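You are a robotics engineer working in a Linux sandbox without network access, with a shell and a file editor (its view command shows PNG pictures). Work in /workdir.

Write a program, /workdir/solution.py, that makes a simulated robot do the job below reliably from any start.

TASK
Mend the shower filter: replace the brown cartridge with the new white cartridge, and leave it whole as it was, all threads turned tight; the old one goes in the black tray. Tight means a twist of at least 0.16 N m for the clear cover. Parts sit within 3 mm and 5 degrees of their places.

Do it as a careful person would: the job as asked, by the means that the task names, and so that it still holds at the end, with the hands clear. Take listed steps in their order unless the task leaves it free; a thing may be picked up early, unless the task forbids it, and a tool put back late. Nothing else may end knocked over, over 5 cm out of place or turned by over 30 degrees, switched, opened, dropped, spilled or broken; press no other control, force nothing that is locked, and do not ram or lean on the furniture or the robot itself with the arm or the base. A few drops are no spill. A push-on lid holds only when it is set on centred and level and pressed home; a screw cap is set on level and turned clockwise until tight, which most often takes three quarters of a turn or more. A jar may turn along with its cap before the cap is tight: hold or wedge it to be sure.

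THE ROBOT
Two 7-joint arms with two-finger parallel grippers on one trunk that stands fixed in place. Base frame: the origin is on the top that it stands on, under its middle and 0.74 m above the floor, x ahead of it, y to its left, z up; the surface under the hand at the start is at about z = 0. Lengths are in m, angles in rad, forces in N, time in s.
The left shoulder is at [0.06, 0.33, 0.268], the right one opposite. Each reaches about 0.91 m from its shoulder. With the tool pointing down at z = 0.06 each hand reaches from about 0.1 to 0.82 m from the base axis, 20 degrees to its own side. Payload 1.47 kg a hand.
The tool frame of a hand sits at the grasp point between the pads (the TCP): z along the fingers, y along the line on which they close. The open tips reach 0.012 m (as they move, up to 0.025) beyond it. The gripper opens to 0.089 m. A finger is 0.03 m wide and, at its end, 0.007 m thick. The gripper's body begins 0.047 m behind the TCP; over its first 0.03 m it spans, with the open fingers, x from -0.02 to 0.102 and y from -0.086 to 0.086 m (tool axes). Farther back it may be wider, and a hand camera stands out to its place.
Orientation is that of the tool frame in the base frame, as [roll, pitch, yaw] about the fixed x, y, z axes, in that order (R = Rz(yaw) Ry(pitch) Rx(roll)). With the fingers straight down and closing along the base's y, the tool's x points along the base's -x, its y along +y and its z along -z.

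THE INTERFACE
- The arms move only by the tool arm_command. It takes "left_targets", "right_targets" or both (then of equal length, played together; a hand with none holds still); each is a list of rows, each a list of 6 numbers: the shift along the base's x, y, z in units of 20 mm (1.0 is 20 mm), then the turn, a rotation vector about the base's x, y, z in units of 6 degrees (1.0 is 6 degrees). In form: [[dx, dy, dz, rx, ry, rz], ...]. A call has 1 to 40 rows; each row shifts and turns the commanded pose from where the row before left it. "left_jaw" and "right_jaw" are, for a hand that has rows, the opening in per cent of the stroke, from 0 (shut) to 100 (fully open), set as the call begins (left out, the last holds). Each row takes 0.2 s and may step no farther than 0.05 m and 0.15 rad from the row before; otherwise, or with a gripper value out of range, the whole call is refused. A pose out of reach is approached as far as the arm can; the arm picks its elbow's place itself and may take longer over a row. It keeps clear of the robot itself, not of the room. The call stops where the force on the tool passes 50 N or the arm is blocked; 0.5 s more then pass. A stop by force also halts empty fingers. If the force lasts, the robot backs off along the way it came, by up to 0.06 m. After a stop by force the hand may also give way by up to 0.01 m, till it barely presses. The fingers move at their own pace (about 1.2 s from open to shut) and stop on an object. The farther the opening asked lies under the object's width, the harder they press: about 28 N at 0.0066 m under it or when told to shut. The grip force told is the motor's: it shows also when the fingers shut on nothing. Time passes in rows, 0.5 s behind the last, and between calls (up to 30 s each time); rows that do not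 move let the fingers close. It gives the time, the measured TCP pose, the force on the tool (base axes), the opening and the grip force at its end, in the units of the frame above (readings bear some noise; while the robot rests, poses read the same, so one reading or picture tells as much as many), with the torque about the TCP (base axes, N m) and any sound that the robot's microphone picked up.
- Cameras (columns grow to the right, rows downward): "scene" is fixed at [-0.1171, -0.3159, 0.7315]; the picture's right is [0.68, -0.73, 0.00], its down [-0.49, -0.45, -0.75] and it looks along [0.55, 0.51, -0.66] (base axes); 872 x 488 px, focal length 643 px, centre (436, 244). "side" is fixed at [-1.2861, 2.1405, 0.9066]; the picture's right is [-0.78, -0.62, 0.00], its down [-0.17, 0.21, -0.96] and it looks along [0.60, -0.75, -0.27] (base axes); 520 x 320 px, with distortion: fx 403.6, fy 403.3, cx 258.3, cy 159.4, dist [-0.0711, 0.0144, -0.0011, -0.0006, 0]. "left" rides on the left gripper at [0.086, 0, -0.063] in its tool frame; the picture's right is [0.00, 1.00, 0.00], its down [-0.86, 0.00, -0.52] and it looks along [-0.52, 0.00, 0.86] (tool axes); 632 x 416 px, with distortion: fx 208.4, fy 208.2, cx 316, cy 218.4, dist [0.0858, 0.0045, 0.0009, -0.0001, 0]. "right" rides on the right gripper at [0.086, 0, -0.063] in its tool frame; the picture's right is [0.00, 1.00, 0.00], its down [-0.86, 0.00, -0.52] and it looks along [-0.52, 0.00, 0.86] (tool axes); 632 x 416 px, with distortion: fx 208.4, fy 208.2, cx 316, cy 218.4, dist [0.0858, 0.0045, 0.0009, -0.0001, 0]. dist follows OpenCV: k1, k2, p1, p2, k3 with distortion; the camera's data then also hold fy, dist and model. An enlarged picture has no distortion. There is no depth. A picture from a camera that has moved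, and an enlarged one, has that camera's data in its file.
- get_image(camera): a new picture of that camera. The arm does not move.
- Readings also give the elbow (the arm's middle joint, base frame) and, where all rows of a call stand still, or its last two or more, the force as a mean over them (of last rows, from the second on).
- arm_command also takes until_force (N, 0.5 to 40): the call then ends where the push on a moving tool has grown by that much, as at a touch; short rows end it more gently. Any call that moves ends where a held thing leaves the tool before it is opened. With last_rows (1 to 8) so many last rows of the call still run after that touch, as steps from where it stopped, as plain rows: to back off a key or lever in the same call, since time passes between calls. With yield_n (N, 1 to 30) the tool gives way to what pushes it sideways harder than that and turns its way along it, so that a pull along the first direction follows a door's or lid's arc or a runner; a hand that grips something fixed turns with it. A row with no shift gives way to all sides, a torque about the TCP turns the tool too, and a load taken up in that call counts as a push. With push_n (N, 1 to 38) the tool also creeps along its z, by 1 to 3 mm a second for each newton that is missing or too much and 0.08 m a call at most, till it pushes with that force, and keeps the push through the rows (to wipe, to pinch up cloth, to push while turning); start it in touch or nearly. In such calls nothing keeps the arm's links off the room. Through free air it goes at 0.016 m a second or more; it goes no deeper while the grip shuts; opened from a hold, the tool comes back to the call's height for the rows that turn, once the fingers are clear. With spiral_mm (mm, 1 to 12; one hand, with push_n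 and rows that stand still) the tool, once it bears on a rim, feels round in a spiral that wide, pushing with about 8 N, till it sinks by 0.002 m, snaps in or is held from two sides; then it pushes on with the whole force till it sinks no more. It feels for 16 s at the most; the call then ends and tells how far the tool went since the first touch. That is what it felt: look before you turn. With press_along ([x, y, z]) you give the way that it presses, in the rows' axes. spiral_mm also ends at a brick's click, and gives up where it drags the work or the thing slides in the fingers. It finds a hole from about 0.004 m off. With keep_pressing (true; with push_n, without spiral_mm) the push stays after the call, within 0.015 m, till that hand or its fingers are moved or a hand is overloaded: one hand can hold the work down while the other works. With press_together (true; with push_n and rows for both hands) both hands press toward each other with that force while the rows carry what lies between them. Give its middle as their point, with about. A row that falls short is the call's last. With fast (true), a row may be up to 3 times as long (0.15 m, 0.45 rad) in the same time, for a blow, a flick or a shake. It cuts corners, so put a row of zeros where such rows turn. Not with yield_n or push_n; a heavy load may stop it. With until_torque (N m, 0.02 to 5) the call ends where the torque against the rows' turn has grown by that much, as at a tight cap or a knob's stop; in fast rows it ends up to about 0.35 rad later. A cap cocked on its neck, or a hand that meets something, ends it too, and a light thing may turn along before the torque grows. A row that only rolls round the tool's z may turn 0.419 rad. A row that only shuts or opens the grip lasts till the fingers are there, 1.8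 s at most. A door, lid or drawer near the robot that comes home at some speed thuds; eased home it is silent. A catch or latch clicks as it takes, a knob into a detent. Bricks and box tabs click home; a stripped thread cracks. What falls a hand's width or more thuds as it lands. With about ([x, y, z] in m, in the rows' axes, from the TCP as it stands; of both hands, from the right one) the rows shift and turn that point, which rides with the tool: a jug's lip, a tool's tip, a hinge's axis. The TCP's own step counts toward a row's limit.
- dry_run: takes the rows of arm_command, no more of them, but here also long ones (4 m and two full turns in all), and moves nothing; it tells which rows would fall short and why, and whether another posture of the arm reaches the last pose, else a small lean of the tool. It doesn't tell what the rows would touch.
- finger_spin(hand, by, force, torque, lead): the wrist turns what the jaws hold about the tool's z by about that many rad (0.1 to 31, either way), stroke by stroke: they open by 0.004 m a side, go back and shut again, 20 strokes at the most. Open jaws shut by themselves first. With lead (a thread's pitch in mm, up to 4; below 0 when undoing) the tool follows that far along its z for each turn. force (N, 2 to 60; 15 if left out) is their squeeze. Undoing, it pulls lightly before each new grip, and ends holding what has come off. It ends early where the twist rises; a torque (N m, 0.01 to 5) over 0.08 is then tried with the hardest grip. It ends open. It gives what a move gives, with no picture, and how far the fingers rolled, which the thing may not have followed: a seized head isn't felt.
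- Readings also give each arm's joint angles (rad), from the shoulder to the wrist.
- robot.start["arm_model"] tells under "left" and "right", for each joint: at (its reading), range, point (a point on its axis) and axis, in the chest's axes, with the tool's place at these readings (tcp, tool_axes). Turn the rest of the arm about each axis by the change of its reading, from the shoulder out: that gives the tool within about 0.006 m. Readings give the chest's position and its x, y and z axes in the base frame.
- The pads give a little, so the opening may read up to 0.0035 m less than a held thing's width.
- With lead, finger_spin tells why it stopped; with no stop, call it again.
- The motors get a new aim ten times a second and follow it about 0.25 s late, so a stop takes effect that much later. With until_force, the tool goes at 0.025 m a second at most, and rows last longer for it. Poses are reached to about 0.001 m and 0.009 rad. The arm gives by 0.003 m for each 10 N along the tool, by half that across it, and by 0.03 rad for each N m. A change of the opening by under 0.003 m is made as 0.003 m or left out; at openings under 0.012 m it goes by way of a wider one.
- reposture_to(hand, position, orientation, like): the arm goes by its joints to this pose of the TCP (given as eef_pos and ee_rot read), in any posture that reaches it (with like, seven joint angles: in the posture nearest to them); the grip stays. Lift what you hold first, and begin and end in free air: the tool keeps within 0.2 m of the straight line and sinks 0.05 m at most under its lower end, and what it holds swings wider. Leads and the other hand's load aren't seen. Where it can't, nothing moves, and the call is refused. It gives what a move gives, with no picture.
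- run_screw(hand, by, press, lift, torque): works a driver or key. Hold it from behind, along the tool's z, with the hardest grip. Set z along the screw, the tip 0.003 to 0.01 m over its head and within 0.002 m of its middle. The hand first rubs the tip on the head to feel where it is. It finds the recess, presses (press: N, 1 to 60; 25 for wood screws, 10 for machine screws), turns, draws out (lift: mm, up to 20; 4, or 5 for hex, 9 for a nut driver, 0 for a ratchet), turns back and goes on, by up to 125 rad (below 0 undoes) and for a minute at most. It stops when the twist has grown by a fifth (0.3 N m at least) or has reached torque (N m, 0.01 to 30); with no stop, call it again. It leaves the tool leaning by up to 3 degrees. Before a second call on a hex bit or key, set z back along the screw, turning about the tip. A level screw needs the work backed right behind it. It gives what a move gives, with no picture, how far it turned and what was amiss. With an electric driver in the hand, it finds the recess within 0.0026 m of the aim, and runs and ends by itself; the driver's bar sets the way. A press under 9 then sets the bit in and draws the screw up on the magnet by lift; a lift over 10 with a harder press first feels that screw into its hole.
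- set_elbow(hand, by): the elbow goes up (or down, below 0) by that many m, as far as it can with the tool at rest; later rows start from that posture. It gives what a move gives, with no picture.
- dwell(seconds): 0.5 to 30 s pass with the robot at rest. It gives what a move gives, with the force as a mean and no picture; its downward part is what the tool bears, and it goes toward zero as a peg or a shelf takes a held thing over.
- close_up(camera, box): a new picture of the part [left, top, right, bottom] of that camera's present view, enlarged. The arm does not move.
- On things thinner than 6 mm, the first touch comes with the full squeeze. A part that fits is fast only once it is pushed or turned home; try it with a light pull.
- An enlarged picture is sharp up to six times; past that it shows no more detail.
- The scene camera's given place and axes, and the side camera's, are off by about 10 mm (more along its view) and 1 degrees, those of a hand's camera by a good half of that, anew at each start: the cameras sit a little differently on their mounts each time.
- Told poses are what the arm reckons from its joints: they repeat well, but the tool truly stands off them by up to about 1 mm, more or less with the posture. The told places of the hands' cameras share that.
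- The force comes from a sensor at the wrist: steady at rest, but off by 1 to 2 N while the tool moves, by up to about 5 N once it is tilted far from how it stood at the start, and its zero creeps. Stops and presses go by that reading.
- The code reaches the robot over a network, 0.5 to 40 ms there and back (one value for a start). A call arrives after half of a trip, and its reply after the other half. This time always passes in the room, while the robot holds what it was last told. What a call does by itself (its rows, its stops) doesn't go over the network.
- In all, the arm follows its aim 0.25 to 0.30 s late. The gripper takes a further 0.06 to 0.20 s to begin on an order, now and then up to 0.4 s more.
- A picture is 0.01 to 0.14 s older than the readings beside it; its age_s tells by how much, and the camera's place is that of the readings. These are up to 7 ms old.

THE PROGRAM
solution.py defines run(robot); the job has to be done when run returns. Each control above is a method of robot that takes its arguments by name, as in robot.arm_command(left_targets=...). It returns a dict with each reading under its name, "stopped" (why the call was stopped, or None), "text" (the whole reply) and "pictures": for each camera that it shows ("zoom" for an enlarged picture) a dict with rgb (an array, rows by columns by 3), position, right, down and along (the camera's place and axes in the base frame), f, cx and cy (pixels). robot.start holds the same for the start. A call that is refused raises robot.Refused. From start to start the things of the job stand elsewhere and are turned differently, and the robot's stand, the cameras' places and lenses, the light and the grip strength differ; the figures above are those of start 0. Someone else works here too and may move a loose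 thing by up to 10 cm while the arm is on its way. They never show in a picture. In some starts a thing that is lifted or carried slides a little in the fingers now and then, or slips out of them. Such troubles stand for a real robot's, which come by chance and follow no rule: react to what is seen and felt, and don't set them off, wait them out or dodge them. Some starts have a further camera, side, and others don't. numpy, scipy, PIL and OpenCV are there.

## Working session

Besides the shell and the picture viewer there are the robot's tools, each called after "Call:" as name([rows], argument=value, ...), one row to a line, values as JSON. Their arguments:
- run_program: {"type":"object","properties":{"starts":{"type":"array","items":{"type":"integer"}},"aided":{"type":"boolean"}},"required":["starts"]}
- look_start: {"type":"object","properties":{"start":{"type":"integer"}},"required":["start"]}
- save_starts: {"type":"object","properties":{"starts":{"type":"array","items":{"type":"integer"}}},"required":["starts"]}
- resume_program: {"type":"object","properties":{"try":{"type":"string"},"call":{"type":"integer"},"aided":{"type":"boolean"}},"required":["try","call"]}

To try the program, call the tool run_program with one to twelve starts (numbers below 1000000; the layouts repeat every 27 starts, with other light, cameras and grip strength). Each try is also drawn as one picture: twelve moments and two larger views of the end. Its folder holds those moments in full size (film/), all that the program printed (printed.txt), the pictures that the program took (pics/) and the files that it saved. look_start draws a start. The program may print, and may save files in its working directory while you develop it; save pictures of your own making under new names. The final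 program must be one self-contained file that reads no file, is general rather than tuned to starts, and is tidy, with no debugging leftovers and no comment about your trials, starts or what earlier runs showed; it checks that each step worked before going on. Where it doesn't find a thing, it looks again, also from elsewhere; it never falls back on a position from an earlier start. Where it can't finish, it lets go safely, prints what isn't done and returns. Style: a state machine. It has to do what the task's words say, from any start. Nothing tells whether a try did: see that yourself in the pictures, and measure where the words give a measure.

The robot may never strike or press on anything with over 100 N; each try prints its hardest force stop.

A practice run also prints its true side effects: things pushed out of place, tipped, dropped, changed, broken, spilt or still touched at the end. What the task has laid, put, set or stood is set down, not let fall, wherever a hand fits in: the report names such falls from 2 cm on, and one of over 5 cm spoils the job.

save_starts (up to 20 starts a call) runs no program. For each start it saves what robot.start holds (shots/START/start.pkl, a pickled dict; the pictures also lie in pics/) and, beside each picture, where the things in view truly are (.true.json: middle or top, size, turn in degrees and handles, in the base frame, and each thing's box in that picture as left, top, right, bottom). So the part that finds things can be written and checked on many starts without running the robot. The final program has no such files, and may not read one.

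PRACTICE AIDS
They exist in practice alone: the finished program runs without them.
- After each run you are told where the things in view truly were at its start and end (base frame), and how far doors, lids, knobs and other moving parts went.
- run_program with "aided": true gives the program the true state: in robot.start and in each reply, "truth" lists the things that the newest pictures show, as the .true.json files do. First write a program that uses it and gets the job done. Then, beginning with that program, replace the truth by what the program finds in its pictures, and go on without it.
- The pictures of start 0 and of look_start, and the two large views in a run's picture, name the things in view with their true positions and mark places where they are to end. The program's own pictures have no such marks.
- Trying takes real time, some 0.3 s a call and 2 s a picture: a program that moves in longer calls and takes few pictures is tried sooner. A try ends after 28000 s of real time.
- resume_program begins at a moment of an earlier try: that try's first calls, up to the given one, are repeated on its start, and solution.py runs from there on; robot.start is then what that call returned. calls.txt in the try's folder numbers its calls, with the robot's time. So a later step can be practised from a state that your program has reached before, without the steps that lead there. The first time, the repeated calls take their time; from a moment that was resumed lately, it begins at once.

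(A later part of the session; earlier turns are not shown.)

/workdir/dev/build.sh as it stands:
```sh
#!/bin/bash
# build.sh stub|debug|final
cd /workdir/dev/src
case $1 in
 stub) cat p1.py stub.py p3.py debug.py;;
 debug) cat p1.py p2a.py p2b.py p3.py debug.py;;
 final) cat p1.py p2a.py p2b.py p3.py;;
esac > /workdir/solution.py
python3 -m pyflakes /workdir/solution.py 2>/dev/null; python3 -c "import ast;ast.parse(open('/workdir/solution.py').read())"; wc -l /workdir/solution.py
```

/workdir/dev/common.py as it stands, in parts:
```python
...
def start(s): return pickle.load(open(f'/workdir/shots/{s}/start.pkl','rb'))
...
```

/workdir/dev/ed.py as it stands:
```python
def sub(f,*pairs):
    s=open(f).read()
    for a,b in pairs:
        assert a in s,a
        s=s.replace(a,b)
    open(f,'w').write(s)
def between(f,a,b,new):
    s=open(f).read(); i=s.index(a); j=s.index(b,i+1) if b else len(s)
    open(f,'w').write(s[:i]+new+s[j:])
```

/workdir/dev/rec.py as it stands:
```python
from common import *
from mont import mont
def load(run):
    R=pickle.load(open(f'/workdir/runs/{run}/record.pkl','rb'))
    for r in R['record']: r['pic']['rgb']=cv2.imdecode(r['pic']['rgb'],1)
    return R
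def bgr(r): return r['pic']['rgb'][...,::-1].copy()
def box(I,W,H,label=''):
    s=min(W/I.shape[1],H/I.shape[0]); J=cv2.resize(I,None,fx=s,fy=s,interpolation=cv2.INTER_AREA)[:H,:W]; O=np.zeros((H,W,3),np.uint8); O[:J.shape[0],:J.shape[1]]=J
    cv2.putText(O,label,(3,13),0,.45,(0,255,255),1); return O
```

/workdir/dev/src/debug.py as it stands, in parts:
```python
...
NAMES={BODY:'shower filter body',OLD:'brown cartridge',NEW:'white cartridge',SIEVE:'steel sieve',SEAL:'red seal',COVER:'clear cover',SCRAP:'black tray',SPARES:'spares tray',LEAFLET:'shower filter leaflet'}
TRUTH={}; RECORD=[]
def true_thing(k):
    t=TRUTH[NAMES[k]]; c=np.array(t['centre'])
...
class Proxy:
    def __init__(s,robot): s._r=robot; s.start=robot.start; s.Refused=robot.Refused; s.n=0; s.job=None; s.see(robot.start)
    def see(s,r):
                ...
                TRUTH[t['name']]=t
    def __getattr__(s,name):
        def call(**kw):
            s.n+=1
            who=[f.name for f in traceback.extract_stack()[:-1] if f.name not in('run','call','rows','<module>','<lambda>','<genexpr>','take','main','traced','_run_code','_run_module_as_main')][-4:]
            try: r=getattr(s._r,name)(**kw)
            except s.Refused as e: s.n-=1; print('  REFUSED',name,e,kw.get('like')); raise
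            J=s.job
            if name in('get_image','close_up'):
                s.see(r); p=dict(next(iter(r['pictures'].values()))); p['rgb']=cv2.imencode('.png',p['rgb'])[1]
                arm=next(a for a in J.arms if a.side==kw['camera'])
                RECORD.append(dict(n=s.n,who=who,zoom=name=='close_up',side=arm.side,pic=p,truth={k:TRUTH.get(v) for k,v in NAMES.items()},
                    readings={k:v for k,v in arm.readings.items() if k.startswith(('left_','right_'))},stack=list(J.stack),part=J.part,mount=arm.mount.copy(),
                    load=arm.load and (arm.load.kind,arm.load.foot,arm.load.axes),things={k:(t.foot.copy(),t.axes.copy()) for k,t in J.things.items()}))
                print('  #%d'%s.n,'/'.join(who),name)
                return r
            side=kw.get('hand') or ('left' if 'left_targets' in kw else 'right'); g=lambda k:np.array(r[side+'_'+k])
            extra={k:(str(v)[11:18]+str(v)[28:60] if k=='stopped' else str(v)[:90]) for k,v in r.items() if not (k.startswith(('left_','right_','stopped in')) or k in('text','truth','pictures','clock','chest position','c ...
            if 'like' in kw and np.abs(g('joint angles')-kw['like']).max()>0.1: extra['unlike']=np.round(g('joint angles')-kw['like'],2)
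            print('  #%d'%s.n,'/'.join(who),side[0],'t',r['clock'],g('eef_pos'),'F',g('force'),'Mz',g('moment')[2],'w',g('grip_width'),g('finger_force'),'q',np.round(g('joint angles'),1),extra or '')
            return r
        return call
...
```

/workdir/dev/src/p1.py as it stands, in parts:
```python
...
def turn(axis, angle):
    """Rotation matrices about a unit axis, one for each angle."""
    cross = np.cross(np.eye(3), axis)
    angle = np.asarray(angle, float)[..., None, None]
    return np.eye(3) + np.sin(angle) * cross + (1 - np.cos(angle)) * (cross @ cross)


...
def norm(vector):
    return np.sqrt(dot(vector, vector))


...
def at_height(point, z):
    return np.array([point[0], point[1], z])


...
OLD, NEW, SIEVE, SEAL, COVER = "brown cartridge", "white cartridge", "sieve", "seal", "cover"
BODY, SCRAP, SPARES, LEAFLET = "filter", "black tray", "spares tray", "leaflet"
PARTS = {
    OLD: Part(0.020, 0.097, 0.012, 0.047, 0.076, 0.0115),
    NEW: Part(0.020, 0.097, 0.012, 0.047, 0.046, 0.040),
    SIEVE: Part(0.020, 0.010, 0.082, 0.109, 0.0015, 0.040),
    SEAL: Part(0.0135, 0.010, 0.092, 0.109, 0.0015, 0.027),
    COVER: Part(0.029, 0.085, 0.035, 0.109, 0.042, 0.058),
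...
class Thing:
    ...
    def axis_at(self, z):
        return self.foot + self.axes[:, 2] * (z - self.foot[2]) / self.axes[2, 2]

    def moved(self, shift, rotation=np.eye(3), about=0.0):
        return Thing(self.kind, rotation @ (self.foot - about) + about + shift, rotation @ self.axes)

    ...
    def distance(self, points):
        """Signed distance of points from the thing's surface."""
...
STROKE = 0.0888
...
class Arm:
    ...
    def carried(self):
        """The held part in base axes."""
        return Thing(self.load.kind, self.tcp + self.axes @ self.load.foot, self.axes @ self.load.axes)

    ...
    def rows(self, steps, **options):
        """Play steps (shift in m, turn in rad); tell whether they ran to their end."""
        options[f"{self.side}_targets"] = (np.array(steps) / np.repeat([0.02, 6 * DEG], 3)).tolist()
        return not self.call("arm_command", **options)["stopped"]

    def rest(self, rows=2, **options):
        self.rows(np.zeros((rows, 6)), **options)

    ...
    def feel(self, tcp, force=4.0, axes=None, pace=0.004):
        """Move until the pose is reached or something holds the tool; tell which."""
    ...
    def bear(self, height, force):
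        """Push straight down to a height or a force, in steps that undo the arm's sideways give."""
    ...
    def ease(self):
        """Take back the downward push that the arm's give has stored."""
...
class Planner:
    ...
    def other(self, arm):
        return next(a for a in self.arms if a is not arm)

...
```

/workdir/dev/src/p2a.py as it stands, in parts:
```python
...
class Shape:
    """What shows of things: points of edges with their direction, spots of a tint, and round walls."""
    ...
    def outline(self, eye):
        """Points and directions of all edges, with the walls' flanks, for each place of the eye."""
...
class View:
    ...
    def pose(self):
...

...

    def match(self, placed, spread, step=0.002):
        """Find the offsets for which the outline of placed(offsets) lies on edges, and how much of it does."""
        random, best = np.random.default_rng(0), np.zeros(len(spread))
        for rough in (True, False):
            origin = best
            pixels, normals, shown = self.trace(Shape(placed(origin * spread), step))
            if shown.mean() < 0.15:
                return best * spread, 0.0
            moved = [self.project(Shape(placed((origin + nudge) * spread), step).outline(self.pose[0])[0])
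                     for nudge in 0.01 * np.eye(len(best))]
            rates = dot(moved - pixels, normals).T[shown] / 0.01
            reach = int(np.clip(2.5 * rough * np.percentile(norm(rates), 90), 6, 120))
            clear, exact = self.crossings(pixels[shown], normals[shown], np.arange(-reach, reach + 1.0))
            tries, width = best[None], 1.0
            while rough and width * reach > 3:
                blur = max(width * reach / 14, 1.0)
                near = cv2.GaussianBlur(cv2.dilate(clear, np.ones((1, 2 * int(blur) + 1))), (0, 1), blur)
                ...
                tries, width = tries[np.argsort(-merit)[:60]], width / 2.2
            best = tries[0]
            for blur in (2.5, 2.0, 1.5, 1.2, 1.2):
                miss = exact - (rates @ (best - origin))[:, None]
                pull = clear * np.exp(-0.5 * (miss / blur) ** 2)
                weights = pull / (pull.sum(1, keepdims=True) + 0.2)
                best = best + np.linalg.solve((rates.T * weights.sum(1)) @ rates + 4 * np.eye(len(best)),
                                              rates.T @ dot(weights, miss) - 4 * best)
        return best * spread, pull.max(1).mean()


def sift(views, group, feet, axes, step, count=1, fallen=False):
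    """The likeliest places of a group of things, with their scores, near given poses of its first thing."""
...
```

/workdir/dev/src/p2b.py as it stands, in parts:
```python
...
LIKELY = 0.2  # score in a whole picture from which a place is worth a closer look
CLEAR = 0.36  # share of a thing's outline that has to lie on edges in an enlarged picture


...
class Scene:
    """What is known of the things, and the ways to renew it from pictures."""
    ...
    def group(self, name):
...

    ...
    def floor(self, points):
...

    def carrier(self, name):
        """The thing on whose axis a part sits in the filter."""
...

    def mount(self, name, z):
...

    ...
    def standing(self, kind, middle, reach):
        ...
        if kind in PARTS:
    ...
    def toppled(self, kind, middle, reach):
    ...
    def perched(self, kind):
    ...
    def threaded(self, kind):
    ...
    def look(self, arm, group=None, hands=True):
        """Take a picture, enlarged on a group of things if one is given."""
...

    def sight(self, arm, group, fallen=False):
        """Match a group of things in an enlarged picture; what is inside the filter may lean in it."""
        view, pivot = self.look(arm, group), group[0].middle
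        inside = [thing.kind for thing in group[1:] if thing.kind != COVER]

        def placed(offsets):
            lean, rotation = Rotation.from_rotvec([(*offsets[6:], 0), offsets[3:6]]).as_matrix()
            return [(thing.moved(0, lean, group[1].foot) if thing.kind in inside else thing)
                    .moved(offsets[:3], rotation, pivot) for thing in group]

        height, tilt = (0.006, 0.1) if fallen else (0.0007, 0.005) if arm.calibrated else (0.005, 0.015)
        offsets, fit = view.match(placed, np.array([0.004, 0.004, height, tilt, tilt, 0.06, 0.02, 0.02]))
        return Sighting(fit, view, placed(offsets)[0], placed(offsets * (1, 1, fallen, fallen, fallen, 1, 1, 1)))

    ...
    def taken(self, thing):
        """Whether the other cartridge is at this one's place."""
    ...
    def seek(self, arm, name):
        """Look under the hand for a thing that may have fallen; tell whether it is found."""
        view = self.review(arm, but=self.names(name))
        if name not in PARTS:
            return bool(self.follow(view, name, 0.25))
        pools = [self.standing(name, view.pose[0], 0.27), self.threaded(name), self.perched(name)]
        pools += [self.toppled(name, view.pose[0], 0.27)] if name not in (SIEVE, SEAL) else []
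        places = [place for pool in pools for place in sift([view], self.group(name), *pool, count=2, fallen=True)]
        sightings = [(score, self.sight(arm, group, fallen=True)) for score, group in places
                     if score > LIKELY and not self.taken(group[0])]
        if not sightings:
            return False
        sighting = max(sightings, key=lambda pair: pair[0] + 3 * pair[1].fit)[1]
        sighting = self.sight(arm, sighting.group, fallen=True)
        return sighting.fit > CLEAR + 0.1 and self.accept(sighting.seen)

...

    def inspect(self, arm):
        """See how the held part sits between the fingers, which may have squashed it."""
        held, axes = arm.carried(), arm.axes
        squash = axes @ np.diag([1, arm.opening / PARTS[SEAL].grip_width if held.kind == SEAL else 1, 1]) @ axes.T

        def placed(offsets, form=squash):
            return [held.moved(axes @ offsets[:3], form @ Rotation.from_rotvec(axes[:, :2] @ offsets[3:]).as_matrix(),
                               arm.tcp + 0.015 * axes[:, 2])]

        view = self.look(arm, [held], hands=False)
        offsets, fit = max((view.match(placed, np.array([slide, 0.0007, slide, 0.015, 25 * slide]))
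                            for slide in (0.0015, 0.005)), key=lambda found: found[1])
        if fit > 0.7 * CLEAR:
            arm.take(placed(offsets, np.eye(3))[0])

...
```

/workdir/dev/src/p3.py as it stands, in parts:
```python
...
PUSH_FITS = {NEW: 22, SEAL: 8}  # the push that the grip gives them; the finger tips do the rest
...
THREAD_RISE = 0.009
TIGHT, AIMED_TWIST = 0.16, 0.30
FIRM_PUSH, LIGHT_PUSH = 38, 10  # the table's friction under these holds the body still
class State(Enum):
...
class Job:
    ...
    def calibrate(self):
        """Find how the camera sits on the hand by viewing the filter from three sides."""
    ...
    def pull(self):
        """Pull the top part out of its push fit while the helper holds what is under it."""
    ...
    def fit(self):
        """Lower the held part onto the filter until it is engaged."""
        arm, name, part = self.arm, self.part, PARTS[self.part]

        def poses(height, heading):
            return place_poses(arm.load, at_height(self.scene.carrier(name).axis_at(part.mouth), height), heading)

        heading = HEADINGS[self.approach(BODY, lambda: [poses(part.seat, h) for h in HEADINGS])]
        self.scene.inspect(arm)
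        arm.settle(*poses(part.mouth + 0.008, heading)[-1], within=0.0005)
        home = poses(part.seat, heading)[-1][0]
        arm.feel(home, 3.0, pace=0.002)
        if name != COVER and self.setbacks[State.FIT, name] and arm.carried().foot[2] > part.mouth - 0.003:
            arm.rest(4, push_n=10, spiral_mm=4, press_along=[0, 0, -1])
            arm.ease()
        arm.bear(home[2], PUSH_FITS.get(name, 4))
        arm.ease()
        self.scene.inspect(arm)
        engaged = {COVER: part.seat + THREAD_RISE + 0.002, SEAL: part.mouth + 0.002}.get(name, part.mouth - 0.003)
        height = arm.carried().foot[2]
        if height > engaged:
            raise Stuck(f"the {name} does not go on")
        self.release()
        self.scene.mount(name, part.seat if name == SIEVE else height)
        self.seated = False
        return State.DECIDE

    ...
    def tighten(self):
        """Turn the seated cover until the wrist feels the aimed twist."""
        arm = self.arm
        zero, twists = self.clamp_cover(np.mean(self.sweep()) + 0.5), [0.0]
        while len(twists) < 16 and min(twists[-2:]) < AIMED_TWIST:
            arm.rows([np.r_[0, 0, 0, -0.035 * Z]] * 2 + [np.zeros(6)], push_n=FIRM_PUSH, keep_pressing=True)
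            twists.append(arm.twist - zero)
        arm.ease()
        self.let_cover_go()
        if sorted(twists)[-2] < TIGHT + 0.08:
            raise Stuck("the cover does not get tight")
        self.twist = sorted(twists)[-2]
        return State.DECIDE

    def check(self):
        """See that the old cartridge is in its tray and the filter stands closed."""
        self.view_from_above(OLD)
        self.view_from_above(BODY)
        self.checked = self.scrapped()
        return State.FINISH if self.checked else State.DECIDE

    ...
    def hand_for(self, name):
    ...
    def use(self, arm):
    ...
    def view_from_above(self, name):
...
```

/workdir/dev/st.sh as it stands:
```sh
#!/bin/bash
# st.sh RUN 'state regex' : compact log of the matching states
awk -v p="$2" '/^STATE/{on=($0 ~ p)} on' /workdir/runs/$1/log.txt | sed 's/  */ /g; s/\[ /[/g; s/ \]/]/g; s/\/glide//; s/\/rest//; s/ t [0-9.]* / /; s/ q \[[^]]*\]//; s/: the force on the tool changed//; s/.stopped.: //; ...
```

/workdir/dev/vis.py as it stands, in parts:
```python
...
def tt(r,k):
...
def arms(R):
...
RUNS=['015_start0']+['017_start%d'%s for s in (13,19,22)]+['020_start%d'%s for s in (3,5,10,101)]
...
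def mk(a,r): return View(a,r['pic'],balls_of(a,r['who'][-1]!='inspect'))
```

```bash
cd /workdir/dev; cat > t3.py <<'E'
from vis import *
M=pickle.load(open('mounts.pkl','rb'))
for run in RUNS[4:]:
    R=load(run); A,rd=arms(R); S=Scene(list(A.values())); cal=[]
    for i,r in enumerate(R['record']):
        rd.update(r['readings']); a=A[r['side']]
        if not r['zoom']: S.whole[a]=mk(a,r); continue
        a.robot.close_up=lambda **k:{'pictures':{'zoom':r['pic']}}
        S.things={k:tt(r,k) for k in r['things']}; S.stack=r['stack']; cal.append(S.sight(a,S.group(BODY)))
        if len(cal)==3: S.calibrate(a,cal); print(run,'mount',a.mount,M[run,a.side],[round(float(c.fit),2) for c in cal]); break
E
python3 t3.py
```

```text
020_start3 mount [-0.002   0.0012  0.0092 -0.0007  0.0015  0.0019] [-0.0018  0.0017  0.0089 -0.0003 -0.0005  0.0016] [0.69, 0.68, 0.68]
020_start5 mount [-0.0051 -0.0023  0.0019 -0.0056  0.0006  0.0031] [-0.0047 -0.0013  0.0016 -0.0008 -0.0008  0.0019] [0.62, 0.65, 0.67]
020_start10 mount [ 0.0027  0.0023  0.0007 -0.0001  0.0003  0.0054] [ 0.0026  0.0037  0.0009 -0.0003  0.008  -0.0065] [0.63, 0.61, 0.0]
020_start101 mount [-0.0057  0.0037  0.0037 -0.0088  0.0006  0.    ] [-0.0057  0.004   0.0035 -0.0079  0.0004  0.0007] [0.62, 0.66, 0.66]
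```

```bash
cd /workdir/dev; ./st.sh 020_start3 'STATE (tighten|loosen)' 'get_image|close_up|swing|settle|/jaw|regrip|sift' | cut -c1-130; ./st.sh 020_start101 'STATE (tighten)' 'get_image|close_up|swing|settle|/jaw|regrip|sift|bear' | cut -c1-130
```

```text
STATE loosen cover left cpu 19
 V sight fit 0.63 filte e[0.7 1.2] yaw 3 cover e[0.7 1.2 -0.5] tilt 0/0
 #25 grasp/feel l [0.223 0.1217 0.0844] F [0. -0.2 0.4] Mz 0.0 w 0.08 0.2 
 #27 clamp_cover/bear l [0.223 0.1217 0.0845] F [-1.5 1.9 6.2] Mz 0.01 w 0.058 27.6 
 #28 clamp_cover/bear l [0.2231 0.1216 0.0845] F [-2.4 3.2 8.7] Mz 0.01 w 0.058 27.4 
 #29 clamp_cover/bear l [0.2232 0.1209 0.0843] F [-3.7 4.6 13.5] Mz 0.01 w 0.058 27.4 
 #30 clamp_cover/bear l [0.2233 0.1209 0.0843] F [-4. 3.9 15.6] Mz 0.01 w 0.058 27.4 
 #31 clamp_cover/bear l [0.2235 0.1209 0.0841] F [-6.6 2.5 19.5] Mz 0.01 w 0.058 27.5 
 #32 clamp_cover/bear l [0.2237 0.121 0.0837] F [-6.8 0.5 22.] Mz 0.02 w 0.058 27.8 
 #33 clamp_cover/bear l [0.2241 0.1206 0.0824] F [-1.7 0.8 20.3] Mz 0.0 w 0.058 27.8 
 #34 clamp_cover/bear l [0.224 0.1209 0.0803] F [0.2 -1.9 20.1] Mz -0.01 w 0.058 27.9 
 #35 clamp_cover/bear l [0.2241 0.1206 0.0783] F [0. -2.3 23.3] Mz -0.01 w 0.058 28.1 
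 #36 clamp_cover/bear l [0.2242 0.1207 0.0781] F [-2.9 -0.1 33.] Mz 0.0 w 0.058 28.1 
 #37 loosen/clamp_cover l [0.2243 0.1207 0.0779] F [-2.7 0. 37.6] Mz -0.01 w 0.058 27.7 
 #38 loosen/spin l [0.2244 0.1206 0.0779] F [-3.6 0.6 37.9] Mz -0.29 w 0.058 27.9 
 #39 loosen/spin l [0.2245 0.1205 0.0779] F [-3.3 0.9 38.1] Mz -0.28 w 0.058 27.8 
 #40 loosen/spin l [0.2245 0.1204 0.0779] F [-1. 2.6 37.8] Mz -0.24 w 0.058 27.9 
 #41 loosen/spin l [0.2245 0.1203 0.0779] F [-2.8 0.5 37.7] Mz -0.19 w 0.058 27.7 
 #42 loosen/spin l [0.2245 0.1203 0.0779] F [-0.8 2.1 37.8] Mz -0.13 w 0.058 27.6 
 #43 loosen/ease l [0.2233 0.1215 0.078] F [-1.5 2.3 32.7] Mz -0.11 w 0.058 27.3 
 #44 loosen/ease l [0.2235 0.1215 0.078] F [-4.6 1.2 30.6] Mz 0.08 w 0.058 28.0 
 #45 loosen/ease l [0.2235 0.1215 0.078] F [-3.9 0.6 22.7] Mz 0.07 w 0.058 27.3 
 #46 loosen/ease l [0.2236 0.1215 0.0781] F [-2.2 -0.1 16.] Mz 0.03 w 0.058 27.6 
 #47 loosen/ease l [0.2238 0.1214 0.0781] F [-2.1 -0.2 9.8] Mz -0.02 w 0.058 27.7 
 #48 loosen/ease l [0.2237 0.1214 0.0782] F [-0.4 -1.4 3.] Mz -0.02 w 0.058 27.0 
STATE tighten cover left cpu 38
 T shower filter body [0.232, 0.115, 0.024] -97.0 0
 T white cartridge [0.232, 0.115, 0.061] -157.0 0
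 T steel sieve [0.232, 0.115, 0.087] -136.0 0
 T red seal [0.232, 0.114, 0.097] -136.0 0
 T clear cover [0.232, 0.115, 0.078] 0.0 0
 V sight fit 0.69 filte e[0.1 0.9] yaw 0 cover e[0.1 0.9 -0.5] tilt 0/0
 #386 grasp/feel l [0.2316 0.1166 0.084] F [0.1 -0.9 0.7] Mz 0.0 w 0.08 0.0 
 #388 clamp_cover/bear l [0.2316 0.1165 0.0842] F [-1.6 1.4 6.5] Mz 0.0 w 0.058 27.3 
 #389 clamp_cover/bear l [0.2317 0.1164 0.0841] F [-2.4 2.4 9.1] Mz 0.0 w 0.058 27.4 
 #390 clamp_cover/bear l [0.2322 0.1161 0.0842] F [-3.2 3.6 13.7] Mz 0.0 w 0.058 27.7 
 #391 clamp_cover/bear l [0.2322 0.1161 0.0842] F [-3.5 3.8 15.9] Mz 0.01 w 0.058 27.4 
 #392 clamp_cover/bear l [0.2321 0.1161 0.0842] F [-0.1 4.6 17.3] Mz -0.02 w 0.058 27.6 
 #393 clamp_cover/bear l [0.2321 0.1161 0.084] F [-0.2 4.8 21.] Mz -0.02 w 0.058 27.2 
 #394 clamp_cover/bear l [0.2321 0.1161 0.0816] F [0.2 4.4 20.] Mz -0.02 w 0.058 27.4 
 #395 clamp_cover/bear l [0.2325 0.1159 0.0791] F [1.1 2.8 20.3] Mz -0.02 w 0.058 27.7 
 #396 clamp_cover/bear l [0.2324 0.1158 0.0786] F [2.8 6.9 26.5] Mz -0.05 w 0.058 27.8 
 #397 clamp_cover/bear l [0.2322 0.1159 0.0785] F [3.4 5.1 30.] Mz -0.03 w 0.058 27.8 
 #398 clamp_cover/bear l [0.2322 0.1159 0.0784] F [2. 5.7 34.2] Mz 0.11 w 0.058 27.7 
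 #399 tighten/clamp_cover l [0.2322 0.1158 0.0782] F [0.7 6.7 37.4] Mz 0.1 w 0.058 27.6 
 #400 tighten l [0.2322 0.1158 0.0781] F [1.1 5.3 37.2] Mz 0.17 w 0.058 27.9 
 #401 tighten l [0.2322 0.1158 0.078] F [2.4 3.7 34.5] Mz 0.15 w 0.058 28.0 
 #402 tighten l [0.2327 0.1153 0.0779] F [-0.9 8.2 38.7] Mz 0.17 w 0.058 27.5 
 #403 tighten l [0.233 0.1151 0.0778] F [4. 2.5 35.4] Mz 0.08 w 0.058 27.7 
 #404 tighten l [0.2335 0.1139 0.0777] F [-0.1 7.3 43.1] Mz 0.18 w 0.058 27.4 
 #405 tighten l [0.2337 0.1132 0.078] F [4.8 -2.9 33.4] Mz 0.11 w 0.058 28.0 
 #406 tighten l [0.2339 0.1127 0.078] F [0.9 2.3 34.2] Mz 0.12 w 0.0583 28.1 
 #407 tighten l [0.2332 0.1134 0.0781] F [-1.4 1.3 2.9] Mz 0.0 w 0.058 28.6 {'row 2 (: the force on the tool passed i'}
 #408 tighten l [0.2363 0.1096 0.0777] F [-2.1 6.4 34.] Mz -0.02 w 0.0583 27.6 
 #409 tighten l [0.2376 0.1086 0.0777] F [-3.4 7.8 38.3] Mz 0.22 w 0.0583 27.8 
 #410 tighten l [0.2381 0.1081 0.0776] F [-2.4 6.9 37.6] Mz 0.29 w 0.0583 27.8 
 #411 tighten l [0.2381 0.1081 0.0776] F [-3.1 6.2 37.6] Mz 0.29 w 0.0583 28.3 
 #412 tighten l [0.2387 0.1069 0.0777] F [-2.5 4.4 38.6] Mz 0.36 w 0.0583 28.1 
 #413 tighten l [0.2386 0.1061 0.0776] F [-3.8 0.4 37.5] Mz 0.44 w 0.0583 27.6 
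 #414 tighten/ease l [0.2384 0.1067 0.0776] F [-2. 0.9 32.] Mz 0.06 w 0.0583 27.8 
 #415 tighten/ease l [0.2384 0.1067 0.0776] F [0.8 -1.7 25.6] Mz 0.07 w 0.0583 27.9 
 #416 tighten/ease l [0.2385 0.1067 0.0776] F [4.5 -0.3 18.8] Mz -0.13 w 0.0583 27.8 
 #417 tighten/ease l [0.2375 0.1071 0.078] F [4.6 -2.4 11.8] Mz 0.0 w 0.0583 27.8 
 #418 tighten/ease l [0.2372 0.1079 0.0778] F [0.7 -1.7 6.1] Mz 0.03 w 0.0583 28.2 
 #419 tighten/ease l [0.2373 0.108 0.0778] F [1.1 -0.9 3.] Mz 0.05 w 0.0583 28.0 
 #421 let_cover_go/rise l [0.2369 0.1083 0.1755] F [0.2 -0.8 0.3] Mz -0.01 w 0.0764 0.0 
STATE tighten cover left cpu 40
 T shower filter body [0.414, 0.103, 0.024] -36.0 0
 T white cartridge [0.414, 0.102, 0.061] -126.0 0
 T steel sieve [0.415, 0.102, 0.087] -96.0 0
 T red seal [0.415, 0.102, 0.097] -47.0 0
 T clear cover [0.414, 0.103, 0.078] 46.0 0
 V sight fit 0.61 filte e[-0.1 0.1] yaw 1 cover e[-0.1 0.1 -0.5] tilt 0/0
 #412 grasp/feel l [0.4141 0.1028 0.0832] F [-0.1 -0.2 -0.6] Mz 0.01 w 0.0803 0.1 
 #427 tighten/clamp_cover l [0.4153 0.1024 0.0794] F [-3. 4. 40.2] Mz -0.05 w 0.0577 28.2 
 #428 tighten l [0.4153 0.1023 0.0794] F [-2. 2.6 38.3] Mz 0.22 w 0.0577 28.0 
 #429 tighten l [0.4153 0.1023 0.0793] F [-2.5 2.3 38.3] Mz 0.27 w 0.0577 28.8 
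 #430 tighten l [0.4153 0.1022 0.0793] F [-2.3 2.8 38.3] Mz 0.31 w 0.0577 28.2 
 #431 tighten l [0.4152 0.1022 0.0792] F [-1.8 3. 38.4] Mz 0.3 w 0.0577 27.6 
 #432 tighten l [0.4158 0.1013 0.079] F [-1.5 0.7 37.2] Mz 0.39 w 0.0577 27.8 
 #433 tighten l [0.4162 0.1009 0.0791] F [-0.8 -0.8 36.8] Mz 0.39 w 0.0577 27.5 
 #434 tighten/ease l [0.4153 0.1012 0.0791] F [0.2 -1.6 33.1] Mz 0.23 w 0.0577 27.8 
 #435 tighten/ease l [0.4153 0.1012 0.0791] F [1.7 -2.3 27.2] Mz 0.22 w 0.0577 27.6 
 #436 tighten/ease l [0.4153 0.1012 0.0791] F [1.3 -3.5 22.] Mz 0.04 w 0.0577 27.6 
 #437 tighten/ease l [0.4152 0.1014 0.0791] F [2.5 -3.5 16.4] Mz -0.11 w 0.0577 27.8 
 #438 tighten/ease l [0.4148 0.102 0.0791] F [2.3 -2.9 11.6] Mz 0.0 w 0.0577 27.1 
 #439 tighten/ease l [0.4146 0.1024 0.0791] F [1.5 -3.6 6.1] Mz -0.01 w 0.0577 28.2 
 #440 tighten/ease l [0.4148 0.1022 0.0793] F [-0.5 -0.9 5.2] Mz 0.01 w 0.0577 28.1 
 #441 tighten/ease l [0.4148 0.102 0.0794] F [-1.8 1. 3.6] Mz 0.0 w 0.0577 27.9 
 #443 let_cover_go/rise l [0.4145 0.1019 0.1746] F [-0.1 0. -0.5] Mz 0.01 w 0.0759 0.0 
```

```bash
cd /workdir/dev; python3 - <<'E'
from ed import *
sub('src/p3.py',
("""        self.view_from_above(OLD)
        self.view_from_above(BODY)
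""","""        for name in (OLD, BODY):
            self.use(self.worker if name == BODY else self.hand_for(name))
            self.view_from_above(name)
"""),
("""        home = poses(part.seat, heading)[-1][0]
        arm.feel(home, 3.0, pace=0.002)
        if name != COVER and self.setbacks[State.FIT, name] and arm.carried().foot[2] > part.mouth - 0.003:
            arm.rest(4, push_n=10, spiral_mm=4, press_along=[0, 0, -1])
            arm.ease()
        arm.bear(home[2], PUSH_FITS.get(name, 4))
        arm.ease()
        self.scene.inspect(arm)
        engaged = {COVER: part.seat + THREAD_RISE + 0.002, SEAL: part.mouth + 0.002}.get(name, part.mouth - 0.003)
        height = arm.carried().foot[2]
""","""        home = poses(part.seat, heading)[-1][0]
        engaged = {COVER: part.seat + THREAD_RISE + 0.002, SEAL: part.mouth + 0.002}.get(name, part.mouth - 0.003)
        arm.feel(home, 3.0, pace=0.002)
        if arm.carried().foot[2] > engaged:
            arm.rest(4, push_n=LIGHT_PUSH, spiral_mm=4, press_along=[0, 0, -1])
            arm.ease()
        if arm.carried().foot[2] < engaged:
            arm.bear(home[2], PUSH_FITS.get(name, 4))
            arm.ease()
            self.scene.inspect(arm)
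        height = arm.carried().foot[2]
"""),
("""        while len(twists) < 16 and min(twists[-2:]) < AIMED_TWIST:
            arm.rows([np.r_[0, 0, 0, -0.035 * Z]] * 2 + [np.zeros(6)], push_n=FIRM_PUSH, keep_pressing=True)
""","""        place = arm.tcp
        while len(twists) < 16 and min(twists[-2:]) < AIMED_TWIST:
            step = np.r_[at_height(place - arm.tcp, 0), np.cross(Z, arm.axes[:, 2]) - 0.07 * Z] / 2
            arm.rows([step, step, np.zeros(6)], push_n=FIRM_PUSH, keep_pressing=True)
"""))
sub('src/p2b.py',
("""        offsets, fit = max((view.match(placed, np.array([slide, 0.0007, slide, 0.015, 25 * slide]))
                            for slide in (0.0015, 0.005)), key=lambda found: found[1])
        if fit > 0.7 * CLEAR:
""","""        offsets, fit = view.match(placed, np.array([0.0015, 0.0007, 0.0015, 0.015, 0.04]))
        for swing in (0, -0.2, 0.2, -0.4, 0.4):
            slid = view.match(placed, np.array([0.005, 0.0007, 0.005, 0.015, 0.12]), np.array([0, 0, 0, 0, swing]))
            if slid[1] > fit + 0.02:
                offsets, fit = slid
            if fit > SURE:
                break
        if fit > CLEAR:
"""),
("""CLEAR = 0.36  # share of a thing's outline that has to lie on edges in an enlarged picture
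""","""CLEAR = 0.36  # share of its outline that lies on edges when a thing is seen where it is expected
SURE = 0.6    # the same for a thing that is searched for
"""))
between('src/p2b.py',"        pools = [self.standing(name, view.pose[0], 0.27)","    def inspect",'''        upright = self.standing(name, view.pose[0], 0.27)
        pools = [(upright, False), (upright, True), (self.threaded(name), True), (self.perched(name), True)]
        pools += [(self.toppled(name, view.pose[0], 0.27), True)] if name not in (SIEVE, SEAL) else []
        found = []
        for pool, fallen in pools:
            for score, group in sift([view], self.group(name), *pool, count=2, fallen=fallen):
                if score > LIKELY and not self.taken(group[0]):
                    sighting = self.sight(arm, group, fallen)
                    if sighting.fit > CLEAR:
                        sighting = self.sight(arm, sighting.group, fallen, sighting.view)
                    if sighting.fit > SURE and self.rests(sighting.group[0]):
                        found.append((sighting.fit + score / 3 - 0.1 * fallen, sighting.group[0]))
        if found:
            self.accept(max(found, key=lambda pair: pair[0])[1])
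        return bool(found)

    def in_filter(self, thing):
        """Whether a part stands on the axis of what carries it in the filter."""
        part = PARTS[thing.kind]
        return (not thing.fallen and part.seat - 0.004 < thing.foot[2] < part.mouth + 0.004
                and norm(thing.foot - self.carrier(thing.kind).axis_at(thing.foot[2])) < 0.006)

    def level(self, thing):
        """Whether a part stands or lies flat on the table or in a tray."""
        return abs(np.sin(2 * thing.tilt)) < 0.25 and abs(thing.bottom - self.floor(thing.middle)) < 0.008

    def rests(self, thing):
        """Whether something bears a part in this pose."""
        points = Shape([thing], 0.004).outline(thing.middle + X + Y)[0]
        gap = min(other.distance(points).min() for other in self.things.values() if other.kind != thing.kind)
        return self.level(thing) or thing.bottom > -0.006 and gap < 0.015

    def accept(self, thing):
        """Note where a part has come to rest."""
        name = thing.kind
        if name in (SIEVE, SEAL) and thing.tilt > np.pi / 2:
            thing = thing.moved(0, turn(thing.axes[:, 0], np.pi), thing.middle)
        if self.in_filter(thing):
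            self.mount(name, thing.foot[2])
        elif self.level(thing) and not thing.fallen:
            self.things[name] = Thing(name, at_height(thing.middle, self.floor(thing.middle)))
        else:
            self.things[name] = thing

''')
sub('src/p2b.py',
("""    def sight(self, arm, group, fallen=False):""","""    def sight(self, arm, group, fallen=False, view=None):"""),
("""        view, pivot = self.look(arm, group), group[0].middle""","""        view, pivot = view or self.look(arm, group), group[0].middle"""))
sub('src/p2a.py',
("""    def match(self, placed, spread, step=0.002):""","""    def match(self, placed, spread, expected=0.0, step=0.002):"""),
("placed(origin * spread)","placed(expected + origin * spread)"),
("                return best * spread, 0.0","                return expected + best * spread, 0.0"),
("placed((origin + nudge) * spread)","placed(expected + (origin + nudge) * spread)"),
("        return best * spread, pull.max(1).mean()","        return expected + best * spread, pull.max(1).mean()"))
sub('src/debug.py',
("'_run_code','_run_module_as_main')][-4:]","'_run_code','_run_module_as_main')]; full=who; who=who[-4:]\n            if name in('arm_command','reposture_to'): s.inject(full)"),
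("RECORD.append(dict(n=s.n,who=who,","RECORD.append(dict(n=s.n,who=[w for w in full if w!='look'],"),
("    def __getattr__(s,name):","""    def inject(s,who):
        arm=s.job.arm
        if not (INJECT and arm.load) or arm.carried().bottom<0.02: return
        if s.rng.random()<INJECT.get(arm.load.kind,0) and s.drops.count(arm.load.kind)<1 and len(s.drops)<MAXDROPS:
            s.drops.append(arm.load.kind); print('INJECTED drop',arm.load.kind,'/'.join(who),arm.carried().foot)
            for jaw in (min(100,100*(arm.opening+0.02)/STROKE),0): s._r.arm_command(**{arm.side+'_targets':[[0]*6],arm.side+'_jaw':jaw}); s.n+=1
    def __getattr__(s,name):"""),
("s.job=None;","s.job=None; s.drops=[]; s.rng=np.random.default_rng(int(robot.start['pictures']['scene']['rgb'][::50,::50].sum()) if SEED is None else SEED+int(1e4*abs(robot.start['pictures']['scene']['position'][0])));"),
("TRUTH={}; RECORD=[]","TRUTH={}; RECORD=[]\nINJECT={}; MAXDROPS=3; SEED=0"))
E
./build.sh debug
```

```text
1800 /workdir/solution.py
```

Call:
run_program(starts=[6,7,8,9,11,14], aided=true)

```text
start 6: the program ran to its end; ended at 670 s after 451 calls; force stops 0; side effects: none; picture: runs/021_start6/film.png
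truly, at the start (base frame, m): shower filter body middle [0.31, 0.095, 0.024], turned -74.0 degrees; white cartridge middle [0.243, 0.267, 0.054], turned -86.0 degrees; steel sieve middle [0.31, 0.095, 0.087], turned -74.0 degrees; red seal middle [0.31, 0.095, 0.097], turned -74.0 degrees; clear cover middle [0.31, 0.095, 0.078], turned -74.0 degrees; brown cartridge middle [0.31, 0.095, 0.061], turned -74.0 degrees; black tray top [0.26, -0.075, 0.005], turned -62.0 degrees; shower filter leaflet middle [0.538, 0.122, 0.133], turned -85.0 degrees; spares tray middle [0.27, 0.314, 0.008], turned -86.0 degrees; black tray middle [0.26, -0.075, 0.011], turned -62.0 degrees
truly, at the end (base frame, m): shower filter body middle [0.318, 0.077, 0.024], turned -90.0 degrees; white cartridge middle [0.319, 0.077, 0.061], turned 122.0 degrees; steel sieve middle [0.318, 0.076, 0.087], turned -99.0 degrees; red seal middle [0.319, 0.076, 0.097], turned 132.0 degrees; clear cover middle [0.318, 0.077, 0.078], turned -52.0 degrees; brown cartridge middle [0.258, -0.076, 0.054], turned -95.0 degrees; black tray top [0.26, -0.075, 0.005], turned -62.0 degrees; spares tray middle [0.27, 0.314, 0.008], turned -86.0 degrees; toy boat middle [0.2, 0.65, 0.018], turned -20.0 degrees
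park: the seal slipped from the fingers
pick: the white cartridge slipped from the fingers
Done: the cartridge is replaced and the cover tightened with 0.30 N m.
SUMMARY calls 451 pictures 92 setbacks {('PARK', 'seal'): 1, ('PICK', 'white cartridge'): 1} cpu 51

start 7: the program ran to its end; ended at 670 s after 450 calls; force stops 0; side effects: none; picture: runs/021_start7/film.png
truly, at the start (base frame, m): shower filter body middle [0.297, 0.176, 0.024], turned -47.0 degrees; white cartridge middle [0.284, 0.332, 0.054], turned -94.0 degrees; steel sieve middle [0.297, 0.176, 0.087], turned -47.0 degrees; red seal middle [0.297, 0.176, 0.097], turned -47.0 degrees; clear cover middle [0.297, 0.176, 0.078], turned -47.0 degrees; brown cartridge middle [0.297, 0.176, 0.061], turned -47.0 degrees; black tray top [0.281, -0.075, 0.005], turned -99.0 degrees; shower filter leaflet middle [0.598, 0.169, 0.133], turned -83.0 degrees; spares tray middle [0.317, 0.375, 0.008], turned -94.0 degrees; black tray middle [0.281, -0.075, 0.011], turned -99.0 degrees; toy boat middle [0.25, 0.7, 0.018], turned -20.0 degrees
truly, at the end (base frame, m): shower filter body middle [0.302, 0.169, 0.024], turned -51.0 degrees; white cartridge middle [0.302, 0.169, 0.061], turned -174.0 degrees; steel sieve middle [0.302, 0.168, 0.087], turned -113.0 degrees; red seal middle [0.301, 0.168, 0.097], turned -61.0 degrees; clear cover middle [0.302, 0.169, 0.078], turned 92.0 degrees; brown cartridge middle [0.283, -0.078, 0.054], turned 159.0 degrees; black tray top [0.281, -0.075, 0.005], turned -99.0 degrees; spares tray middle [0.317, 0.375, 0.008], turned -94.0 degrees; toy boat middle [0.25, 0.7, 0.018], turned -20.0 degrees
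pick: the left hand has no proper grip on the sieve
Done: the cartridge is replaced and the cover tightened with 0.34 N m.
SUMMARY calls 450 pictures 88 setbacks {('PICK', 'sieve'): 1} cpu 45

start 8: the program ran to its end; ended at 632 s after 418 calls; force stops 0; side effects: none; picture: runs/021_start8/film.png
truly, at the start (base frame, m): shower filter body middle [0.381, 0.186, 0.024], turned -139.0 degrees; white cartridge middle [0.287, 0.337, 0.054], turned -95.0 degrees; steel sieve middle [0.381, 0.186, 0.087], turned -139.0 degrees; red seal middle [0.381, 0.186, 0.097], turned -139.0 degrees; clear cover middle [0.381, 0.186, 0.078], turned -139.0 degrees; brown cartridge middle [0.381, 0.186, 0.061], turned -139.0 degrees; black tray top [0.28, -0.059, 0.005], turned -107.0 degrees; shower filter leaflet middle [0.593, 0.181, 0.133], turned -101.0 degrees; spares tray middle [0.321, 0.379, 0.008], turned -95.0 degrees; black tray middle [0.28, -0.059, 0.011], turned -107.0 degrees; toy boat middle [0.25, 0.7, 0.018], turned -20.0 degrees
truly, at the end (base frame, m): shower filter body middle [0.387, 0.185, 0.024], turned -157.0 degrees; white cartridge middle [0.387, 0.185, 0.061], turned -157.0 degrees; steel sieve middle [0.388, 0.185, 0.087], turned 93.0 degrees; red seal middle [0.388, 0.185, 0.097], turned 142.0 degrees; clear cover middle [0.387, 0.185, 0.078], turned -11.0 degrees; brown cartridge middle [0.277, -0.065, 0.054], turned 85.0 degrees; black tray top [0.28, -0.059, 0.005], turned -107.0 degrees; spares tray middle [0.321, 0.379, 0.008], turned -95.0 degrees; toy boat middle [0.25, 0.7, 0.018], turned -20.0 degrees
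Done: the cartridge is replaced and the cover tightened with 0.33 N m.
SUMMARY calls 418 pictures 76 setbacks {} cpu 45

start 9: the program ran to its end; ended at 405 s after 291 calls; force stops 0; side effects: none; picture: runs/021_start9/film.png
truly, at the start (base frame, m): shower filter body middle [0.202, 0.124, 0.024], turned -124.0 degrees; white cartridge middle [0.292, 0.332, 0.054], turned -94.0 degrees; steel sieve middle [0.202, 0.123, 0.087], turned -124.0 degrees; red seal middle [0.202, 0.123, 0.097], turned -124.0 degrees; clear cover middle [0.202, 0.123, 0.078], turned -124.0 degrees; brown cartridge middle [0.202, 0.123, 0.061], turned -124.0 degrees; black tray top [0.301, -0.06, 0.005], turned -109.0 degrees; spares tray middle [0.324, 0.375, 0.008], turned -94.0 degrees; shower filter leaflet middle [0.57, 0.201, 0.133], turned -88.0 degrees; black tray middle [0.301, -0.06, 0.011], turned -109.0 degrees; toy boat middle [0.25, 0.7, 0.018], turned -20.0 degrees
truly, at the end (base frame, m): shower filter body middle [0.206, 0.117, 0.024], turned -86.0 degrees; white cartridge middle [0.294, 0.36, 0.025], turned 176.0 degrees; steel sieve middle [0.286, 0.198, 0.005], turned -127.0 degrees; red seal middle [0.325, 0.138, 0.005], turned 94.0 degrees; clear cover middle [0.144, -0.002, 0.043], turned -11.0 degrees; brown cartridge middle [0.303, -0.062, 0.054], turned 64.0 degrees; black tray top [0.301, -0.06, 0.005], turned -109.0 degrees; spares tray middle [0.324, 0.375, 0.008], turned -94.0 degrees; toy boat middle [0.25, 0.7, 0.018], turned -20.0 degrees
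fit: the white cartridge slipped from the fingers
pick: the white cartridge is not at its place
pick: the white cartridge is not at its place
pick: the white cartridge is not at its place
pick: the white cartridge is not at its place
pick: the white cartridge is not at its place
pick: the white cartridge is not at its place
Not done: the white cartridge is not fitted; the sieve is not fitted; the seal is not fitted; the cover is not fitted; the cover is not tightened.
SUMMARY calls 291 pictures 122 setbacks {('FIT', 'white cartridge'): 1, ('PICK', 'white cartridge'): 6} cpu 64

start 11: the program ran to its end; ended at 636 s after 425 calls; force stops 0; side effects: none; picture: runs/021_start11/film.png
truly, at the start (base frame, m): shower filter body middle [0.3, 0.172, 0.024], turned -38.0 degrees; white cartridge middle [0.285, 0.331, 0.054], turned -89.0 degrees; steel sieve middle [0.3, 0.172, 0.087], turned -38.0 degrees; red seal middle [0.3, 0.172, 0.097], turned -38.0 degrees; clear cover middle [0.3, 0.172, 0.078], turned -38.0 degrees; brown cartridge middle [0.3, 0.172, 0.061], turned -38.0 degrees; black tray top [0.33, -0.074, 0.005], turned -108.0 degrees; shower filter leaflet middle [0.582, 0.179, 0.133], turned -85.0 degrees; spares tray middle [0.314, 0.376, 0.008], turned -89.0 degrees; black tray middle [0.33, -0.074, 0.011], turned -108.0 degrees; toy boat middle [0.25, 0.7, 0.018], turned -20.0 degrees
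truly, at the end (base frame, m): shower filter body middle [0.307, 0.17, 0.024], turned -65.0 degrees; white cartridge middle [0.307, 0.17, 0.061], turned -167.0 degrees; steel sieve middle [0.307, 0.17, 0.087], turned -135.0 degrees; red seal middle [0.307, 0.169, 0.097], turned -65.0 degrees; clear cover middle [0.307, 0.17, 0.078], turned 90.0 degrees; brown cartridge middle [0.332, -0.072, 0.054], turned 154.0 degrees; black tray top [0.33, -0.074, 0.005], turned -108.0 degrees; spares tray middle [0.314, 0.376, 0.008], turned -89.0 degrees; toy boat middle [0.25, 0.7, 0.018], turned -20.0 degrees
Done: the cartridge is replaced and the cover tightened with 0.39 N m.
SUMMARY calls 425 pictures 77 setbacks {} cpu 43

start 14: the program ran to its end; ended at 649 s after 422 calls; force stops 0; side effects: none; picture: runs/021_start14/film.png
truly, at the start (base frame, m): shower filter body middle [0.255, 0.062, 0.024], turned -133.0 degrees; white cartridge middle [0.297, 0.216, 0.054], turned -82.0 degrees; steel sieve middle [0.255, 0.062, 0.087], turned -133.0 degrees; red seal middle [0.255, 0.062, 0.097], turned -133.0 degrees; clear cover middle [0.255, 0.062, 0.078], turned -133.0 degrees; brown cartridge middle [0.255, 0.062, 0.061], turned -133.0 degrees; black tray top [0.259, -0.103, 0.005], turned -84.0 degrees; spares tray middle [0.32, 0.265, 0.008], turned -82.0 degrees; shower filter leaflet middle [0.586, 0.109, 0.133], turned -83.0 degrees; black tray middle [0.259, -0.103, 0.011], turned -84.0 degrees
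truly, at the end (base frame, m): shower filter body middle [0.256, 0.057, 0.024], turned -158.0 degrees; white cartridge middle [0.256, 0.056, 0.061], turned -152.0 degrees; steel sieve middle [0.256, 0.056, 0.087], turned -161.0 degrees; red seal middle [0.256, 0.056, 0.097], turned -16.0 degrees; clear cover middle [0.256, 0.057, 0.078], turned -36.0 degrees; brown cartridge middle [0.258, -0.099, 0.054], turned 21.0 degrees; black tray top [0.259, -0.103, 0.005], turned -84.0 degrees; toy boat middle [0.25, 0.6, 0.018], turned -20.0 degrees; spares tray middle [0.32, 0.265, 0.008], turned -82.0 degrees
Done: the cartridge is replaced and the cover tightened with 0.40 N m.
SUMMARY calls 422 pictures 80 setbacks {} cpu 45
```

```bash
cd /workdir/dev; grep -n -B14 -A3 "no proper grip" ../runs/021_start7/log.txt | sed 's/  */ /g; s/ q \[[^]]*\]//' | cut -c1-170; grep -n -A45 "slipped" ../runs/021_start9/log.txt | grep -v -E "get_image|close_up" | sed 's/  */ /g; s/ q \[[^]]*\]//' | cut -c1-150
```

```text
345- #259 press/touch_top/rise/glide l t 396.8 [0.301 0.1715 0.1112] F [ 0.1 -0.2 0. ] Mz 0.01 w 0.0175 0.1 
346- #260 press/touch_top/feel/glide l t 398.1 [0.3012 0.1711 0.1073] F [-0.1 -0.3 0.1] Mz 0.0 w 0.0175 0.0 {'stopped': 'row 4 (: the force on the tool changed '}
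347- #261 press/touch_top/feel/glide l t 399.1 [0.3015 0.171 0.1073] F [-0.4 -0.2 0. ] Mz 0.0 w 0.0175 0.0 {'stopped': 'row 2 (: the force on the tool changed '}
348- #262 press/touch_top/rise/glide l t 400.6 [0.301 0.1714 0.1753] F [-0.1 -0.4 -0.2] Mz 0.0 w 0.0175 0.1 
349-STATE pick sieve left cpu 36
350- #263 pick/approach/travel/swing l t 402.1 [0.3212 0.0504 0.174 ] F [-0.2 0.1 -0.1] Mz 0.0 w 0.0175 0.0 
351- #264 approach/locate/review/look get_image
352- V sift 25 0.60 sieve e[ 1.4 -0.2 -0. ] tilt 0/0
353- #265 locate/follow/sight/look close_up
354- V sight fit 0.81 sieve e[-0.4 0.5 -0. ] tilt 0/0 
355- #266 pick/grasp/jaw/rest l t 403.7 [0.321 0.0502 0.1747] F [-0.3 -0.1 -0.3] Mz 0.01 w 0.0623 0.1 
356- #267 pick/grasp/settle/glide l t 404.5 [0.3224 0.0517 0.1733] F [-0.3 0.4 -0.3] Mz 0.0 w 0.0623 0.0 
357- #268 pick/grasp/feel/glide l t 412.5 [0.3228 0.0522 0.0257] F [-0.3 0. -0.1] Mz 0.01 w 0.0623 0.0 
358- #269 grasp/grip/jaw/rest l t 414.1 [0.3227 0.0523 0.0255] F [-0.3 0. -0.2] Mz 0.0 w 0.0 22.8 
359:pick: the left hand has no proper grip on the sieve
360-STATE recover sieve left cpu 36
361- #270 recover/back_off/jaw/rest l t 415.2 [0.3227 0.0523 0.0255] F [-0.2 0. -0.3] Mz 0.01 w 0.0178 0.0 
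362- #271 recover/back_off/rise/glide l t 418.8 [0.322 0.0521 0.1761] F [-0.2 -0.2 -0.8] Mz 0.0 w 0.0178 0.1 
261:fit: the white cartridge slipped from the fingers
262-STATE recover white cartridge left cpu 34
263- #192 recover/back_off/jaw/rest l t 337.6 [0.2767 0.2486 0.2193] F [-0.2 0.5 -0.1] Mz -0.01 w 0.0178 0.1 
264-STATE search white cartridge left cpu 34
265- #193 search/look_from/travel/swing l t 338.6 [0.2768 0.2493 0.2899] F [-0.1 0.7 -0.2] Mz -0.02 w 0.0178 0.1 
266- T white cartridge [0.294, 0.36, 0.025] 176.0 90
268- V sift 8281 0.42 0.37 white e[ 4.8 -12.3 28.5] tilt 0/90
270- V sight fit 0.21 white e[ 3.7 -11.6 28.5] tilt 0/90 
272- V sight fit 0.16 white e[ 5.7 -198.2 23.5] tilt 0/90 
273- V sift 8281 0.80 0.69 white e[ 2.3 -16.7 28.4] tilt 24/90
275- V sight fit 0.18 white e[ 6.4 -13.7 27.8] tilt 23/90 
277- V sight fit 0.24 white e[ 2.5 -204.5 24. ] tilt 18/90 
278- V sift 13 0.31 0.24 white e[ -86.7 -239.8 36. ] tilt 35/90
280- V sight fit 0.13 white e[ -86.9 -238. 36.4] tilt 36/90 
282- V sight fit 0.20 white e[ -91.1 -240.3 61.8] tilt 6/90 
283- V sift 100000 0.90 0.80 white e[-101.6 -203.8 64.1] tilt 150/90
285- V sight fit 0.27 white e[-101.1 -201.1 61.9] tilt 149/90 
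287- V sight fit 0.27 white e[-124. -211.2 -10. ] tilt 149/90 
288- V sift 93025 0.83 0.76 white e[ -44.3 -158.2 2.2] tilt 166/90
290- V sight fit 0.30 white e[ -43.1 -159.6 8.6] tilt 166/90 
292- V sight fit 0.64 white e[-2.1 2.9 -2.3] tilt 89/90 
293- V sight fit 0.74 white e[-1.4 0.6 1.6] tilt 90/90 
294-STATE pick white cartridge left cpu 38
295- #205 pick/approach/travel/swing l t 346.0 [0.2932 0.3737 0.1636] F [-0.3 1. 0. ] Mz 0.07 w 0.0178 0.0 
297- V sift 1849 0.34 0.33 0.25 sieve e[-80.7 -88.5 0. ] tilt 0/0
299- V sight fit 0.20 sieve e[-73.6 -88.1 0. ] tilt 0/0 
301- V sight fit 0.16 sieve e[-89.2 -78.4 0. ] tilt 0/0 
303- V sight fit 0.24 sieve e[-68.4 -80.5 0. ] tilt 0/0 
304- V sift 1 0.29 white e[-1.9 2.7 -2.2] tilt 104/90
306- V sight fit 0.00 white e[-1.9 2.7 -2.2] tilt 104/90 
```

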